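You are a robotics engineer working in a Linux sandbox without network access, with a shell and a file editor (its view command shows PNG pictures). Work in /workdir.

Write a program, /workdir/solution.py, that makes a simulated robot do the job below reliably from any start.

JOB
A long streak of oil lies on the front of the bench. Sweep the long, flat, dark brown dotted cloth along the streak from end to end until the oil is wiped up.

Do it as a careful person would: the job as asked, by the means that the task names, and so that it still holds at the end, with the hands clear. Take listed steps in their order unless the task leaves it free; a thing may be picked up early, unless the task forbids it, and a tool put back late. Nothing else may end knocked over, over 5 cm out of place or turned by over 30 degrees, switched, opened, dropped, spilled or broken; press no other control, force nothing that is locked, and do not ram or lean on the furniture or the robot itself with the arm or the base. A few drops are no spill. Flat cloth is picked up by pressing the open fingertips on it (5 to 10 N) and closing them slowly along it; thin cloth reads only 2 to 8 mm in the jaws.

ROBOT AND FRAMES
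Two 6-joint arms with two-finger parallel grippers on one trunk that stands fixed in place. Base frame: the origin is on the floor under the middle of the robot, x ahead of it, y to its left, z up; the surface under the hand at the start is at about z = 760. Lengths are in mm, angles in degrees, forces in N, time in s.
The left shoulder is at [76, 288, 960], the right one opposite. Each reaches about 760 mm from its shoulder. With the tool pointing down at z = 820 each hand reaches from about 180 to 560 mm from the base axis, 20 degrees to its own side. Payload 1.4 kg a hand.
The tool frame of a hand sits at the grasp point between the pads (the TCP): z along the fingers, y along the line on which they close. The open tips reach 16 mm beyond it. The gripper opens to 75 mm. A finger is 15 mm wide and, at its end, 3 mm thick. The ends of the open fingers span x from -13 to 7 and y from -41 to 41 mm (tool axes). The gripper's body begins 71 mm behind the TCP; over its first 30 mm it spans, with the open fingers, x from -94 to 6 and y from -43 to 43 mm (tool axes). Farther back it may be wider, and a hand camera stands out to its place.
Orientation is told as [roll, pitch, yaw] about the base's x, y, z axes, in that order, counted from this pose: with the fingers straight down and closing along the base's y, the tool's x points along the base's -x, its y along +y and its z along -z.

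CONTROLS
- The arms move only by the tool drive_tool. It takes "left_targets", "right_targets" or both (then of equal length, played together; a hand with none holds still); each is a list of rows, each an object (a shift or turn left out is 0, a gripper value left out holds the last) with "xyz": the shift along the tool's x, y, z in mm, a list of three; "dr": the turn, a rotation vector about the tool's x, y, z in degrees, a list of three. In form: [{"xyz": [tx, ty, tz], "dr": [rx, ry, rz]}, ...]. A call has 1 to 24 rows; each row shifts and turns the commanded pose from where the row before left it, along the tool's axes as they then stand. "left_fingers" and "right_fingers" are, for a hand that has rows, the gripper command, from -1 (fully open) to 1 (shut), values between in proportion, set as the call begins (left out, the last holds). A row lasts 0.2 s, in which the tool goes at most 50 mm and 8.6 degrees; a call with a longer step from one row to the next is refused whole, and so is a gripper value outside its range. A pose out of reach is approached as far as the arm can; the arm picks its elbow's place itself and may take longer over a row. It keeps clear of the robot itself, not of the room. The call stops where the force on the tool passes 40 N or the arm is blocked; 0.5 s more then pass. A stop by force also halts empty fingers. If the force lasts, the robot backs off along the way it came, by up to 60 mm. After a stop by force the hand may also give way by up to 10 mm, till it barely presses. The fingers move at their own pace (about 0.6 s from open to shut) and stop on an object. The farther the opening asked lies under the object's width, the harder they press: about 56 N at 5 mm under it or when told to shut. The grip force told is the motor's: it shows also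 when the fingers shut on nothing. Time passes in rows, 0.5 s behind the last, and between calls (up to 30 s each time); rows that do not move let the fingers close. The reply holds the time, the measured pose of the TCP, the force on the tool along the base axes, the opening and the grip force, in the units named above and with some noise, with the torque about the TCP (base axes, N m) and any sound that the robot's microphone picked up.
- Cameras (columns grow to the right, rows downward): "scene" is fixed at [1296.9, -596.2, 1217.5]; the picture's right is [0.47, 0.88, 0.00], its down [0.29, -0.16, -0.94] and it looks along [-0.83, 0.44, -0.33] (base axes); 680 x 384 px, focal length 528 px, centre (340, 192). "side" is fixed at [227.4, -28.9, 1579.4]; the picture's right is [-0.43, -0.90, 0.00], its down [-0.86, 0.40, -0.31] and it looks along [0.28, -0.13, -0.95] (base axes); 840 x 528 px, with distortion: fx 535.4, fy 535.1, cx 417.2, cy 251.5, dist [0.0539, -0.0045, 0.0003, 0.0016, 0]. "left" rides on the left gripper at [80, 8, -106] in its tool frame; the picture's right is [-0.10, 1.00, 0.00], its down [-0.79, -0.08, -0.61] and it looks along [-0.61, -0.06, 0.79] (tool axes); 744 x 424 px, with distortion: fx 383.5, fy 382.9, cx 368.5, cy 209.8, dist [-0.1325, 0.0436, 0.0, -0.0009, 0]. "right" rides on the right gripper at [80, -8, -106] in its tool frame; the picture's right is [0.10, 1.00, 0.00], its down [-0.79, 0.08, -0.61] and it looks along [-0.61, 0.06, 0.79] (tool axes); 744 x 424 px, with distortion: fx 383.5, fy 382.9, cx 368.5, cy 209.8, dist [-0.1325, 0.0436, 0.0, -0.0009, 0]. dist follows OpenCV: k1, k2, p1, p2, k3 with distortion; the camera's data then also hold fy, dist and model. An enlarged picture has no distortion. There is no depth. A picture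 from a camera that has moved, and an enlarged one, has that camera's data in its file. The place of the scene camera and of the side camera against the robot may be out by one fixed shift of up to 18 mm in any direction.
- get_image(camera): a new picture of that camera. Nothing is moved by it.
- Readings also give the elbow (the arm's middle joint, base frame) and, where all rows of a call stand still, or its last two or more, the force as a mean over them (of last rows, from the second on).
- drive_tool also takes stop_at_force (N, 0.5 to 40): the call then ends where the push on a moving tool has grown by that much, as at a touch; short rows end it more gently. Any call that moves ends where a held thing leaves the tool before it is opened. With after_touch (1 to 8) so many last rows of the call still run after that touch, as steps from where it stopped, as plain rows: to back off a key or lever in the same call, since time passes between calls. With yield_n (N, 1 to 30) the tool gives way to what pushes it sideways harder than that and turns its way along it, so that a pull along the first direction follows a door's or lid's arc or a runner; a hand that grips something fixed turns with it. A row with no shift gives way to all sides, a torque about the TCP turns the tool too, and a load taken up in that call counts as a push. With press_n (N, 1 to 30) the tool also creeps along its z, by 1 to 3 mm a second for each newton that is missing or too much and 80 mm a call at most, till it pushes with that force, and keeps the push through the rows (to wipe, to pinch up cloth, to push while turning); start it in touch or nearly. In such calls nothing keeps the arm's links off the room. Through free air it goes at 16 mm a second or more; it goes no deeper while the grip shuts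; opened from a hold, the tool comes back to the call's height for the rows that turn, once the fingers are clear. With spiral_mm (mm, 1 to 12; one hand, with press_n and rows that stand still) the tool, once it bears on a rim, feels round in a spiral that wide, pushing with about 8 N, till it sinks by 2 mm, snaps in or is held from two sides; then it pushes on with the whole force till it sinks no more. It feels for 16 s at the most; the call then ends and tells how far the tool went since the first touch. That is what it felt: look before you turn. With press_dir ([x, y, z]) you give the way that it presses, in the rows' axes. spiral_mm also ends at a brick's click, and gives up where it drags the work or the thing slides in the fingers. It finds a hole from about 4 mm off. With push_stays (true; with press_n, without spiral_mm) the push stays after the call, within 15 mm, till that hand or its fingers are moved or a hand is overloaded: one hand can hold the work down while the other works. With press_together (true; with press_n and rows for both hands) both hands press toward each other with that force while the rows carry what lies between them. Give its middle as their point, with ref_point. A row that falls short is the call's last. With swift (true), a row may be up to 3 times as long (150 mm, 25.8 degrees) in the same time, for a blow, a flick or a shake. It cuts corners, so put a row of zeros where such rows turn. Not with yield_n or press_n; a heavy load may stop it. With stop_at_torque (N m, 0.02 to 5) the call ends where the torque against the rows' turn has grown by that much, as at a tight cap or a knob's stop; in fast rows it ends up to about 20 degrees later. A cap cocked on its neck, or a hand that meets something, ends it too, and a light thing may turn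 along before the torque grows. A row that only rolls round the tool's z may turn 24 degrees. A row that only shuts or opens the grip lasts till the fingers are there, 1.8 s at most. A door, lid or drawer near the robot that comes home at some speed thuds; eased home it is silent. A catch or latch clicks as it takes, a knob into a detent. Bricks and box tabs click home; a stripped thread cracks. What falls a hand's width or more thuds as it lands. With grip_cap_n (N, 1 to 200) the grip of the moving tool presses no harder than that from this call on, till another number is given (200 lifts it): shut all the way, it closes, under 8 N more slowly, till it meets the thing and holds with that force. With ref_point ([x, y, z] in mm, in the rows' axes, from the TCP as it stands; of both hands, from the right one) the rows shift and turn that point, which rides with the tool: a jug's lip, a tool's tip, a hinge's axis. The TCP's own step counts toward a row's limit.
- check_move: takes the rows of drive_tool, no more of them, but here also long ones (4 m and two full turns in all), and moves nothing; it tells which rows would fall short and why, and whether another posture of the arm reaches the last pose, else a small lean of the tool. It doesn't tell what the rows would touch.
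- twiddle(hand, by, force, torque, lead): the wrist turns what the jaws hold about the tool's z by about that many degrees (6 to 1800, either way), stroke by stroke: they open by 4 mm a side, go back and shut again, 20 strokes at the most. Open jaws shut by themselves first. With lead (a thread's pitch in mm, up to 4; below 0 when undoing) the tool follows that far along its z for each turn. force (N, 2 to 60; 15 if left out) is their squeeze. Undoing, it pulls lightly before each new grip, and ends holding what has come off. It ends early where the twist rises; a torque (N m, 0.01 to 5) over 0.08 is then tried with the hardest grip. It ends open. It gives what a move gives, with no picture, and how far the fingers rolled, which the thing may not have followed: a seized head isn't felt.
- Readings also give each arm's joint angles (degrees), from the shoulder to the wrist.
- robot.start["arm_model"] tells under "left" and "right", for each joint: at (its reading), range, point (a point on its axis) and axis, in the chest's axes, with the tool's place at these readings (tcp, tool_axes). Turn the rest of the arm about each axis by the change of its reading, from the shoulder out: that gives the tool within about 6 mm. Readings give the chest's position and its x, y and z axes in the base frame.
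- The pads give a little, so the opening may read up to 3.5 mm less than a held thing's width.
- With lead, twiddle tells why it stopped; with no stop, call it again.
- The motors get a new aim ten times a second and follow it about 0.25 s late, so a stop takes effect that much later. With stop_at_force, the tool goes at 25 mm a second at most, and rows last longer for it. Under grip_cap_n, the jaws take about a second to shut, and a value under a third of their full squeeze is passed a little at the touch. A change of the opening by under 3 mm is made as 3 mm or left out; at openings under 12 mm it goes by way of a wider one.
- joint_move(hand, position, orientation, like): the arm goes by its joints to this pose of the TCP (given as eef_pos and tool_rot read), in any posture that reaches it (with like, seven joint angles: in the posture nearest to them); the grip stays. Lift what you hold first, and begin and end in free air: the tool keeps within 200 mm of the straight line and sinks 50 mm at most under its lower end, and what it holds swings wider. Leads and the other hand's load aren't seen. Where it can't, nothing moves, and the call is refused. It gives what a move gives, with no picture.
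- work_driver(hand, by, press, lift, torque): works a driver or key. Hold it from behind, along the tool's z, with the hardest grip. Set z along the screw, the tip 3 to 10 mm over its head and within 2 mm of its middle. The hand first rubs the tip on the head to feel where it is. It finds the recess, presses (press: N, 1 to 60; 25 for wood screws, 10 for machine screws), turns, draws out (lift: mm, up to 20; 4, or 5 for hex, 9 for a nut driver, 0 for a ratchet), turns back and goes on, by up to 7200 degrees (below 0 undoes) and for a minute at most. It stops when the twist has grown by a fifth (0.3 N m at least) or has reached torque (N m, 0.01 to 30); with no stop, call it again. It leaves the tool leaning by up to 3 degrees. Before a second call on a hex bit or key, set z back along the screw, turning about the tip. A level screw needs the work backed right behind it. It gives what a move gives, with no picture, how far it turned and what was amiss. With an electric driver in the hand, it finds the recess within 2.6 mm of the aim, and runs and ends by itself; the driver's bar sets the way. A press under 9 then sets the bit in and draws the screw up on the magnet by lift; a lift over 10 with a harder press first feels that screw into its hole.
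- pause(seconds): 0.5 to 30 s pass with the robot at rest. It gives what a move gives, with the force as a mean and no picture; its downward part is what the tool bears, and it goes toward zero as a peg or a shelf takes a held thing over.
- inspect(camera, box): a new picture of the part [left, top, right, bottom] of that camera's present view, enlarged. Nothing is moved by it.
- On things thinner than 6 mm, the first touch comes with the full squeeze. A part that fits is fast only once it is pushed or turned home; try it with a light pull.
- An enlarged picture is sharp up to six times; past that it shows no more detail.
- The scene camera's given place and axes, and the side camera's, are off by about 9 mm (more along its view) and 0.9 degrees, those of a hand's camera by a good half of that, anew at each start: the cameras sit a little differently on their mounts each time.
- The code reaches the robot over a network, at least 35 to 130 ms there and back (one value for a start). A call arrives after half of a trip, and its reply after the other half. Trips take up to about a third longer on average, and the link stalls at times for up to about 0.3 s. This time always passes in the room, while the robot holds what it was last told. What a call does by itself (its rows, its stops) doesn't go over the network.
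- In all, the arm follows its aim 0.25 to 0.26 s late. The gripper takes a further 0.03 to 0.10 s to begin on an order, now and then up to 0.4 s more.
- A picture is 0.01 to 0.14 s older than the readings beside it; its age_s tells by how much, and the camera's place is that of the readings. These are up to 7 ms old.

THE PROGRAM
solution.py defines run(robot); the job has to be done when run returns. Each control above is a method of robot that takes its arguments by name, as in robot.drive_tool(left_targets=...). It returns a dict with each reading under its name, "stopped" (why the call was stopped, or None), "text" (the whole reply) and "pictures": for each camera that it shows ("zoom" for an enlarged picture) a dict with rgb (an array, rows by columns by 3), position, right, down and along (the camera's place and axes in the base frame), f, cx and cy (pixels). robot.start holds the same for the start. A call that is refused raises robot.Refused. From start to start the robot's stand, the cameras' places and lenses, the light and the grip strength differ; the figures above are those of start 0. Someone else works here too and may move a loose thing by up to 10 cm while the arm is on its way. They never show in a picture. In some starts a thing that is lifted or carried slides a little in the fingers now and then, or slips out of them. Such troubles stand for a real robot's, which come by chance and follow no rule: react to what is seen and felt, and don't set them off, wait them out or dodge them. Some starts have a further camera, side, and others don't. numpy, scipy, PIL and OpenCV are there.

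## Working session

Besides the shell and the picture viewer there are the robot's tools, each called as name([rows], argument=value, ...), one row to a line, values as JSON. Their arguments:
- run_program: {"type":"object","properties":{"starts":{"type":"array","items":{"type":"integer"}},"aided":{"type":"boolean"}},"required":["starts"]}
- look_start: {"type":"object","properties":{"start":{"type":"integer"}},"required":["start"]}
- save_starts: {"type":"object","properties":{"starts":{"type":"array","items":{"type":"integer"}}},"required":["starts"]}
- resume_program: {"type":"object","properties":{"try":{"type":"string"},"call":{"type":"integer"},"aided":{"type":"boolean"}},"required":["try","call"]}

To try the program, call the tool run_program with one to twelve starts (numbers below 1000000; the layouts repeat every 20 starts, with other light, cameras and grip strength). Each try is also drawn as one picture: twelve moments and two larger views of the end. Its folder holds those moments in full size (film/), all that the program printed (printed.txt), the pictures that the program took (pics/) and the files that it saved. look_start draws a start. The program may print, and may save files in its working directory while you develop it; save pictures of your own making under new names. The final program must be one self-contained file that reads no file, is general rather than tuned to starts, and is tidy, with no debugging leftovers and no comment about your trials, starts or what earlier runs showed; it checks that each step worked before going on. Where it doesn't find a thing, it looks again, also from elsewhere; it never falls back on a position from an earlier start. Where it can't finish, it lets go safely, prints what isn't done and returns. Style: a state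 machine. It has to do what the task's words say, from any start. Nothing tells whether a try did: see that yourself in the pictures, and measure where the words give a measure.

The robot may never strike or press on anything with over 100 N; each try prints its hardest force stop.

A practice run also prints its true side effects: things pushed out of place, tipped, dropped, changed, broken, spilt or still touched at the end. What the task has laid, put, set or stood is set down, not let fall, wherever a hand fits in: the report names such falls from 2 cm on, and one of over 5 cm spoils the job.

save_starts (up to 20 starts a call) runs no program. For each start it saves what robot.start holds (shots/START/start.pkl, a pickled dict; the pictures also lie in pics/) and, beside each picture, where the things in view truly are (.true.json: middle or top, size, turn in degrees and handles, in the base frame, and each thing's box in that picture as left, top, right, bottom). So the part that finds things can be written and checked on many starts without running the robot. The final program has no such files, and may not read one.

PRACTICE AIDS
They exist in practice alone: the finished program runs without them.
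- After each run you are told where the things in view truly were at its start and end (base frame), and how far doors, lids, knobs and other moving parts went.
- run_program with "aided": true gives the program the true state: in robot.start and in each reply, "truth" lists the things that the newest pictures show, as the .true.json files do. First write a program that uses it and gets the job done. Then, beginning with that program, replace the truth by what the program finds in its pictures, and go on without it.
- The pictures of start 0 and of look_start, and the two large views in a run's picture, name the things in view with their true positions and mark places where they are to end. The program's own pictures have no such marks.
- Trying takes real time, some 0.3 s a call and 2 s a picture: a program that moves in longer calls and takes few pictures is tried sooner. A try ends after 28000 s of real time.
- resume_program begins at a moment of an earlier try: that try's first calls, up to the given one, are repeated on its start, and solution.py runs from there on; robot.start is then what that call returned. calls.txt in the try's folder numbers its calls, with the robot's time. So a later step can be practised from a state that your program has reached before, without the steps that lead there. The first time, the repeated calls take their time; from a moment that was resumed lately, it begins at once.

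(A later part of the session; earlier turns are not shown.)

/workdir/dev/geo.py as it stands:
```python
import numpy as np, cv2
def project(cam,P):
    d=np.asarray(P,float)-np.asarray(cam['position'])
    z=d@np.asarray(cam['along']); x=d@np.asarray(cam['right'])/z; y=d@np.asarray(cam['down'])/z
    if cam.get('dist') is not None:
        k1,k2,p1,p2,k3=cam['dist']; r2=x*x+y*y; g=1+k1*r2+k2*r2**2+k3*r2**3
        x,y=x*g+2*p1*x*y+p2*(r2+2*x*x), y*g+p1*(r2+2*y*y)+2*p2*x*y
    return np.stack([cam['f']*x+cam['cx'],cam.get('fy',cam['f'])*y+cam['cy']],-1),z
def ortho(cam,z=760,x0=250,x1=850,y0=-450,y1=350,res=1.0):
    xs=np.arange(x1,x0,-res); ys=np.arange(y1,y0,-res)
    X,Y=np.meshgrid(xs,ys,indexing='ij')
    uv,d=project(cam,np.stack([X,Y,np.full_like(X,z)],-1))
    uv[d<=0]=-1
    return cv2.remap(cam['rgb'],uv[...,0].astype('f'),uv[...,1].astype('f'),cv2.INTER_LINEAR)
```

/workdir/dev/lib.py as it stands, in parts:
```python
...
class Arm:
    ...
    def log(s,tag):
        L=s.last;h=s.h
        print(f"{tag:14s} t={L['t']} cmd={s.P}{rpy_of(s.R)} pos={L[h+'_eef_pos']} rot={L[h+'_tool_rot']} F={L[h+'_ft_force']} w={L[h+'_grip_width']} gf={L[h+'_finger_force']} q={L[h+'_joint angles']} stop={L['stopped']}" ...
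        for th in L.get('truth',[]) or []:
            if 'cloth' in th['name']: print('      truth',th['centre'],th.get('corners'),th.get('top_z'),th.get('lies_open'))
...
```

View /workdir/dev/o.png

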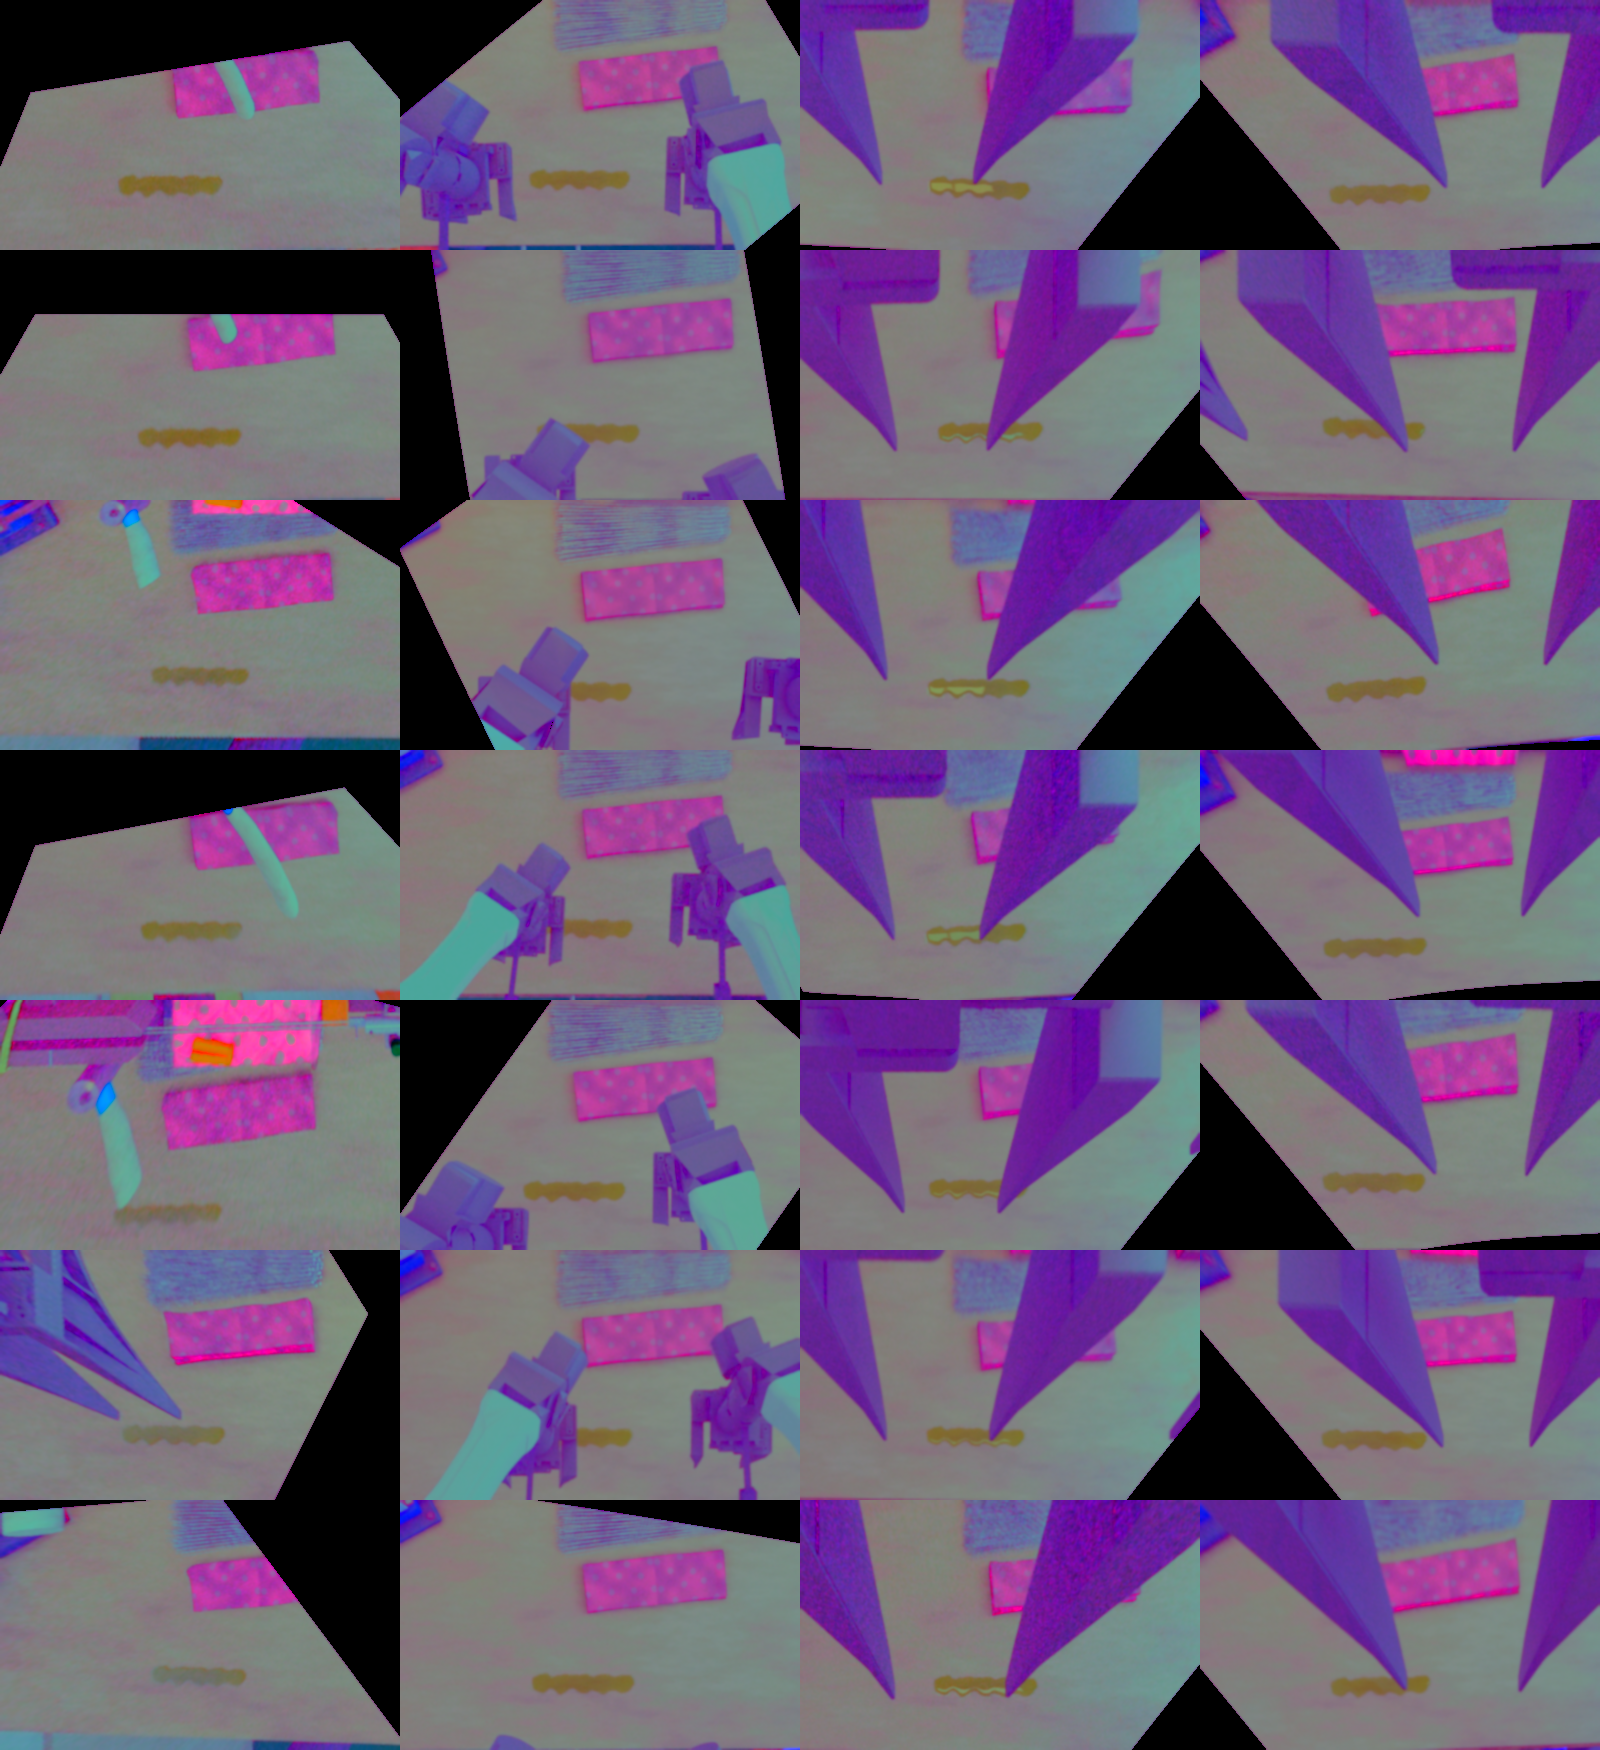

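```bash
cd /workdir; cat > dev/st2.py <<'E'
import sys; sys.path.insert(0,'dev')
from geo import *; import pickle, json
from scipy import ndimage as ni
np.set_printoptions(precision=2,suppress=True,linewidth=200)
def feats(o):
    L=np.log(cv2.GaussianBlur(o.astype('f'),(0,0),1.0)+2)
    return np.dstack([L[...,1],L[...,0]-L[...,1],L[...,2]-L[...,1]])
S={}
for i in range(40):
    s=pickle.load(open(f'shots/{i}/start.pkl','rb'))
    c=json.load(open(f'shots/{i}/pics/000_scene.true.json'))['things'][0]['centre']
    for cam in ['scene','side','left','right']:
        o=ortho(s['pictures'][cam],x0=c[0]-300,x1=c[0]+70,y0=c[1]-200,y1=c[1]+400,res=2)
        F=feats(o); v=ni.binary_erosion(o.sum(2)>0,iterations=3)
        g=F[...,0]; lower=v.copy(); lower[:70]=False
        bright=lower&(g>np.percentile(g[lower],60)-0.4)&(g<np.percentile(g[lower],60)+0.4)
        med=np.median(F[bright],0); D=F-med
        oil=lower&(D[...,2]<-0.08)&(D[...,0]>-0.6); l,n=ni.label(oil); oil=l==1+np.argmax(np.bincount(l.ravel())[1:])
        cl=v&(D[...,1]>0.08)&(D[...,0]<-0.4); l,n=ni.label(cl); cl=l==1+np.argmax(np.bincount(l.ravel())[1:])
        be=bright&~ni.binary_dilation(oil|(D[...,0]<-0.5)|(D[...,0]>0.4),iterations=5)
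        r,cc=np.nonzero(oil); X=c[0]+70-2*r-c[0]; Y=c[1]+400-2*cc-c[1]
        r,cc=np.nonzero(cl); X2=70-2*r; Y2=400-2*cc
        S.setdefault(cam,[]).append(np.r_[np.median(D[oil],0),np.median(D[cl],0),np.percentile(D[be][:,2],[0.1,99.9]),np.percentile(D[be][:,1],[0.1,99.9]),X.mean(),Y.min(),Y.max(),oil.sum()*4,np.exp(med[0]),med[1:]])
for cam,a in S.items():
    a=np.array(a); print(cam,' oil(L,r,b) cloth(L,r,b) bench b lo hi, r lo hi, oilx, ymin,ymax, area, benchG, r,b'); print(np.percentile(a,[0,10,50,90,100],axis=0))
E
python3 dev/st2.py
```

```text
scene  oil(L,r,b) cloth(L,r,b) bench b lo hi, r lo hi, oilx, ymin,ymax, area, benchG, r,b
[[  -0.29   -0.03   -0.2    -0.98    0.11    0.09   -0.11    0.01   -0.12    0.02 -252.61    4.     74.   1204.     95.12    0.05   -0.17]
 [  -0.28   -0.02   -0.18   -0.96    0.12    0.09   -0.06    0.02   -0.05    0.02 -222.58   23.6   194.4  2780.    110.72    0.1    -0.14]
 [  -0.24   -0.02   -0.14   -0.91    0.14    0.1    -0.02    0.02   -0.03    0.03 -203.66   42.    236.   6034.    124.98    0.14   -0.11]
 [  -0.19   -0.     -0.1    -0.82    0.15    0.1    -0.01    0.04   -0.02    0.03 -180.43   68.2   262.6  6660.    147.12    0.19   -0.04]
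 [  -0.16    0.     -0.1    -0.8     0.15    0.11   -0.01    0.11   -0.01    0.04 -154.82   76.    280.   7160.    155.1     0.21   -0.03]]
side  oil(L,r,b) cloth(L,r,b) bench b lo hi, r lo hi, oilx, ymin,ymax, area, benchG, r,b
[[  -0.31   -0.01   -0.19   -0.84    0.1     0.05   -0.21    0.01   -0.13    0.01 -211.89   24.    142.   3580.    126.87    0.04   -0.15]
 [  -0.29   -0.     -0.19   -0.82    0.1     0.06   -0.03    0.02   -0.11    0.02 -209.44   31.8   153.4  3769.2   133.28    0.09   -0.13]
 [  -0.26   -0.     -0.18   -0.76    0.11    0.07   -0.02    0.08   -0.08    0.02 -196.67   41.    218.   5438.    144.55    0.13   -0.08]
 [  -0.24    0.     -0.17   -0.71    0.12    0.08   -0.01    0.1    -0.01    0.03 -188.61   56.    248.   6604.4   159.34    0.16   -0.04]
 [  -0.22    0.     -0.17   -0.68    0.12    0.09   -0.01    0.12   -0.01    0.03 -176.64   72.    252.   6712.    181.66    0.18   -0.02]]
left  oil(L,r,b) cloth(L,r,b) bench b lo hi, r lo hi, oilx, ymin,ymax, area, benchG, r,b
[[  -0.28   -0.02   -0.19   -1.41    0.1     0.06   -0.22    0.03   -0.06    0.02 -215.99   10.    142.   3040.    103.93    0.07   -0.16]
 [  -0.27   -0.01   -0.18   -1.32    0.11    0.07   -0.21    0.04   -0.05    0.02 -207.87   29.4   216.   3928.8   119.06    0.09   -0.13]
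 [  -0.23   -0.     -0.17   -0.79    0.11    0.08   -0.02    0.05   -0.04    0.03 -200.86   53.    240.   5200.    137.63    0.13   -0.08]
 [  -0.18    0.     -0.15   -0.76    0.12    0.09   -0.02    0.05   -0.03    0.03 -190.41  113.2   246.4  6400.4   162.83    0.16   -0.05]
 [  -0.16    0.01   -0.13   -0.74    0.12    0.11   -0.01    0.07   -0.02    0.03 -183.67  136.    270.   6720.    168.55    0.2    -0.03]]
right  oil(L,r,b) cloth(L,r,b) bench b lo hi, r lo hi, oilx, ymin,ymax, area, benchG, r,b
[[  -0.29   -0.02   -0.19   -0.87    0.11    0.06   -0.23    0.01   -0.03    0.01 -223.41   30.    120.   2568.    103.27    0.08   -0.17]
 [  -0.28   -0.02   -0.17   -0.86    0.12    0.07   -0.21    0.02   -0.03    0.02 -216.64   41.4   231.4  3625.6   114.19    0.09   -0.13]
 [  -0.26   -0.     -0.17   -0.83    0.13    0.08   -0.02    0.02   -0.02    0.03 -204.57   49.    247.   6152.    135.19    0.13   -0.09]
 [  -0.25    0.     -0.16   -0.8     0.13    0.09   -0.01    0.02   -0.02    0.03 -178.66   98.8   260.4  6910.    157.88    0.16   -0.04]
 [  -0.24    0.     -0.16   -0.79    0.14    0.09   -0.01    0.03   -0.01    0.03 -171.52  126.    274.   7236.    173.48    0.22   -0.01]]
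```

```bash
cd /workdir; cat > dev/st3.py <<'E'
import sys; sys.path.insert(0,'dev')
from geo import *; import pickle, json
np.set_printoptions(precision=2,suppress=True,linewidth=200)
def feats(o,s=1.0):
    L=np.log(cv2.GaussianBlur(o.astype('f'),(0,0),s)+2)
    return np.dstack([L[...,1],L[...,0]-L[...,1],L[...,2]-L[...,1]])
ims=[]
for f,box,cl in [('003_start0/snap_a_right',(250,10,500,60),(300,100,450,140)),('003_start0/snap_b_right',(0,60,60,120),(200,30,500,90)),('003_start0/snap_c_right',(250,20,500,80),(290,160,440,200)),('003_start0/snap_d_right',(250,10,500,60),(100,130,250,180)),('002_start0/snap_e_right',(250,10,500,60),(290,150,440,190)),('002_start0/snap_b_right',(0,30,90,100),(200,60,500,110))]:
    p=pickle.load(open(f'runs/{f}.pkl','rb')); F=feats(p['rgb'])
    b=np.median(F[box[1]:box[3],box[0]:box[2]].reshape(-1,3),0); c=F[cl[1]:cl[3],cl[0]:cl[2]].reshape(-1,3)
    print(f,b,np.median(c,0)-b,np.percentile(c,[2,98],axis=0)-b)
for f in ['003_start0/snap_a_side','003_start0/snap_g_side','003_start0/snap_h_side','002_start0/snap_k_side']:
    p=pickle.load(open(f'runs/{f}.pkl','rb'))
    o=ortho(p,x0=380,x1=540,y0=-160,y1=160,res=0.5); F=feats(o,2); D=F-np.median(F.reshape(-1,3),0)
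    ims.append(np.hstack([o[:,:,::-1],np.dstack([(128+D[...,2]*900).clip(0,255).astype(np.uint8)]*3)]))
cv2.imwrite('dev/o.png',np.vstack(ims))
E
python3 dev/st3.py
```

```text
003_start0/snap_a_right [ 5.15  0.14 -0.09] [-0.92  0.11  0.08] [[-1.02  0.06  0.06]
 [-0.55  0.17  0.09]]
003_start0/snap_b_right [ 5.28  0.13 -0.07] [-1.05  0.13  0.06] [[-1.2   0.07  0.04]
 [-0.65  0.19  0.08]]
003_start0/snap_c_right [ 4.87  0.15 -0.09] [-0.75  0.07  0.08] [[-0.98  0.02  0.06]
 [-0.5   0.13  0.1 ]]
003_start0/snap_d_right [ 4.87  0.15 -0.09] [-0.46  0.06  0.09] [[-1.32 -0.    0.07]
 [-0.24  0.18  0.1 ]]
002_start0/snap_e_right [ 4.84  0.16 -0.09] [-0.69  0.06  0.08] [[-0.86  0.01  0.07]
 [-0.46  0.11  0.1 ]]
002_start0/snap_b_right [ 5.18  0.12 -0.06] [-1.12  0.14  0.06] [[-1.26  0.08  0.04]
 [-0.72  0.2   0.08]]
```

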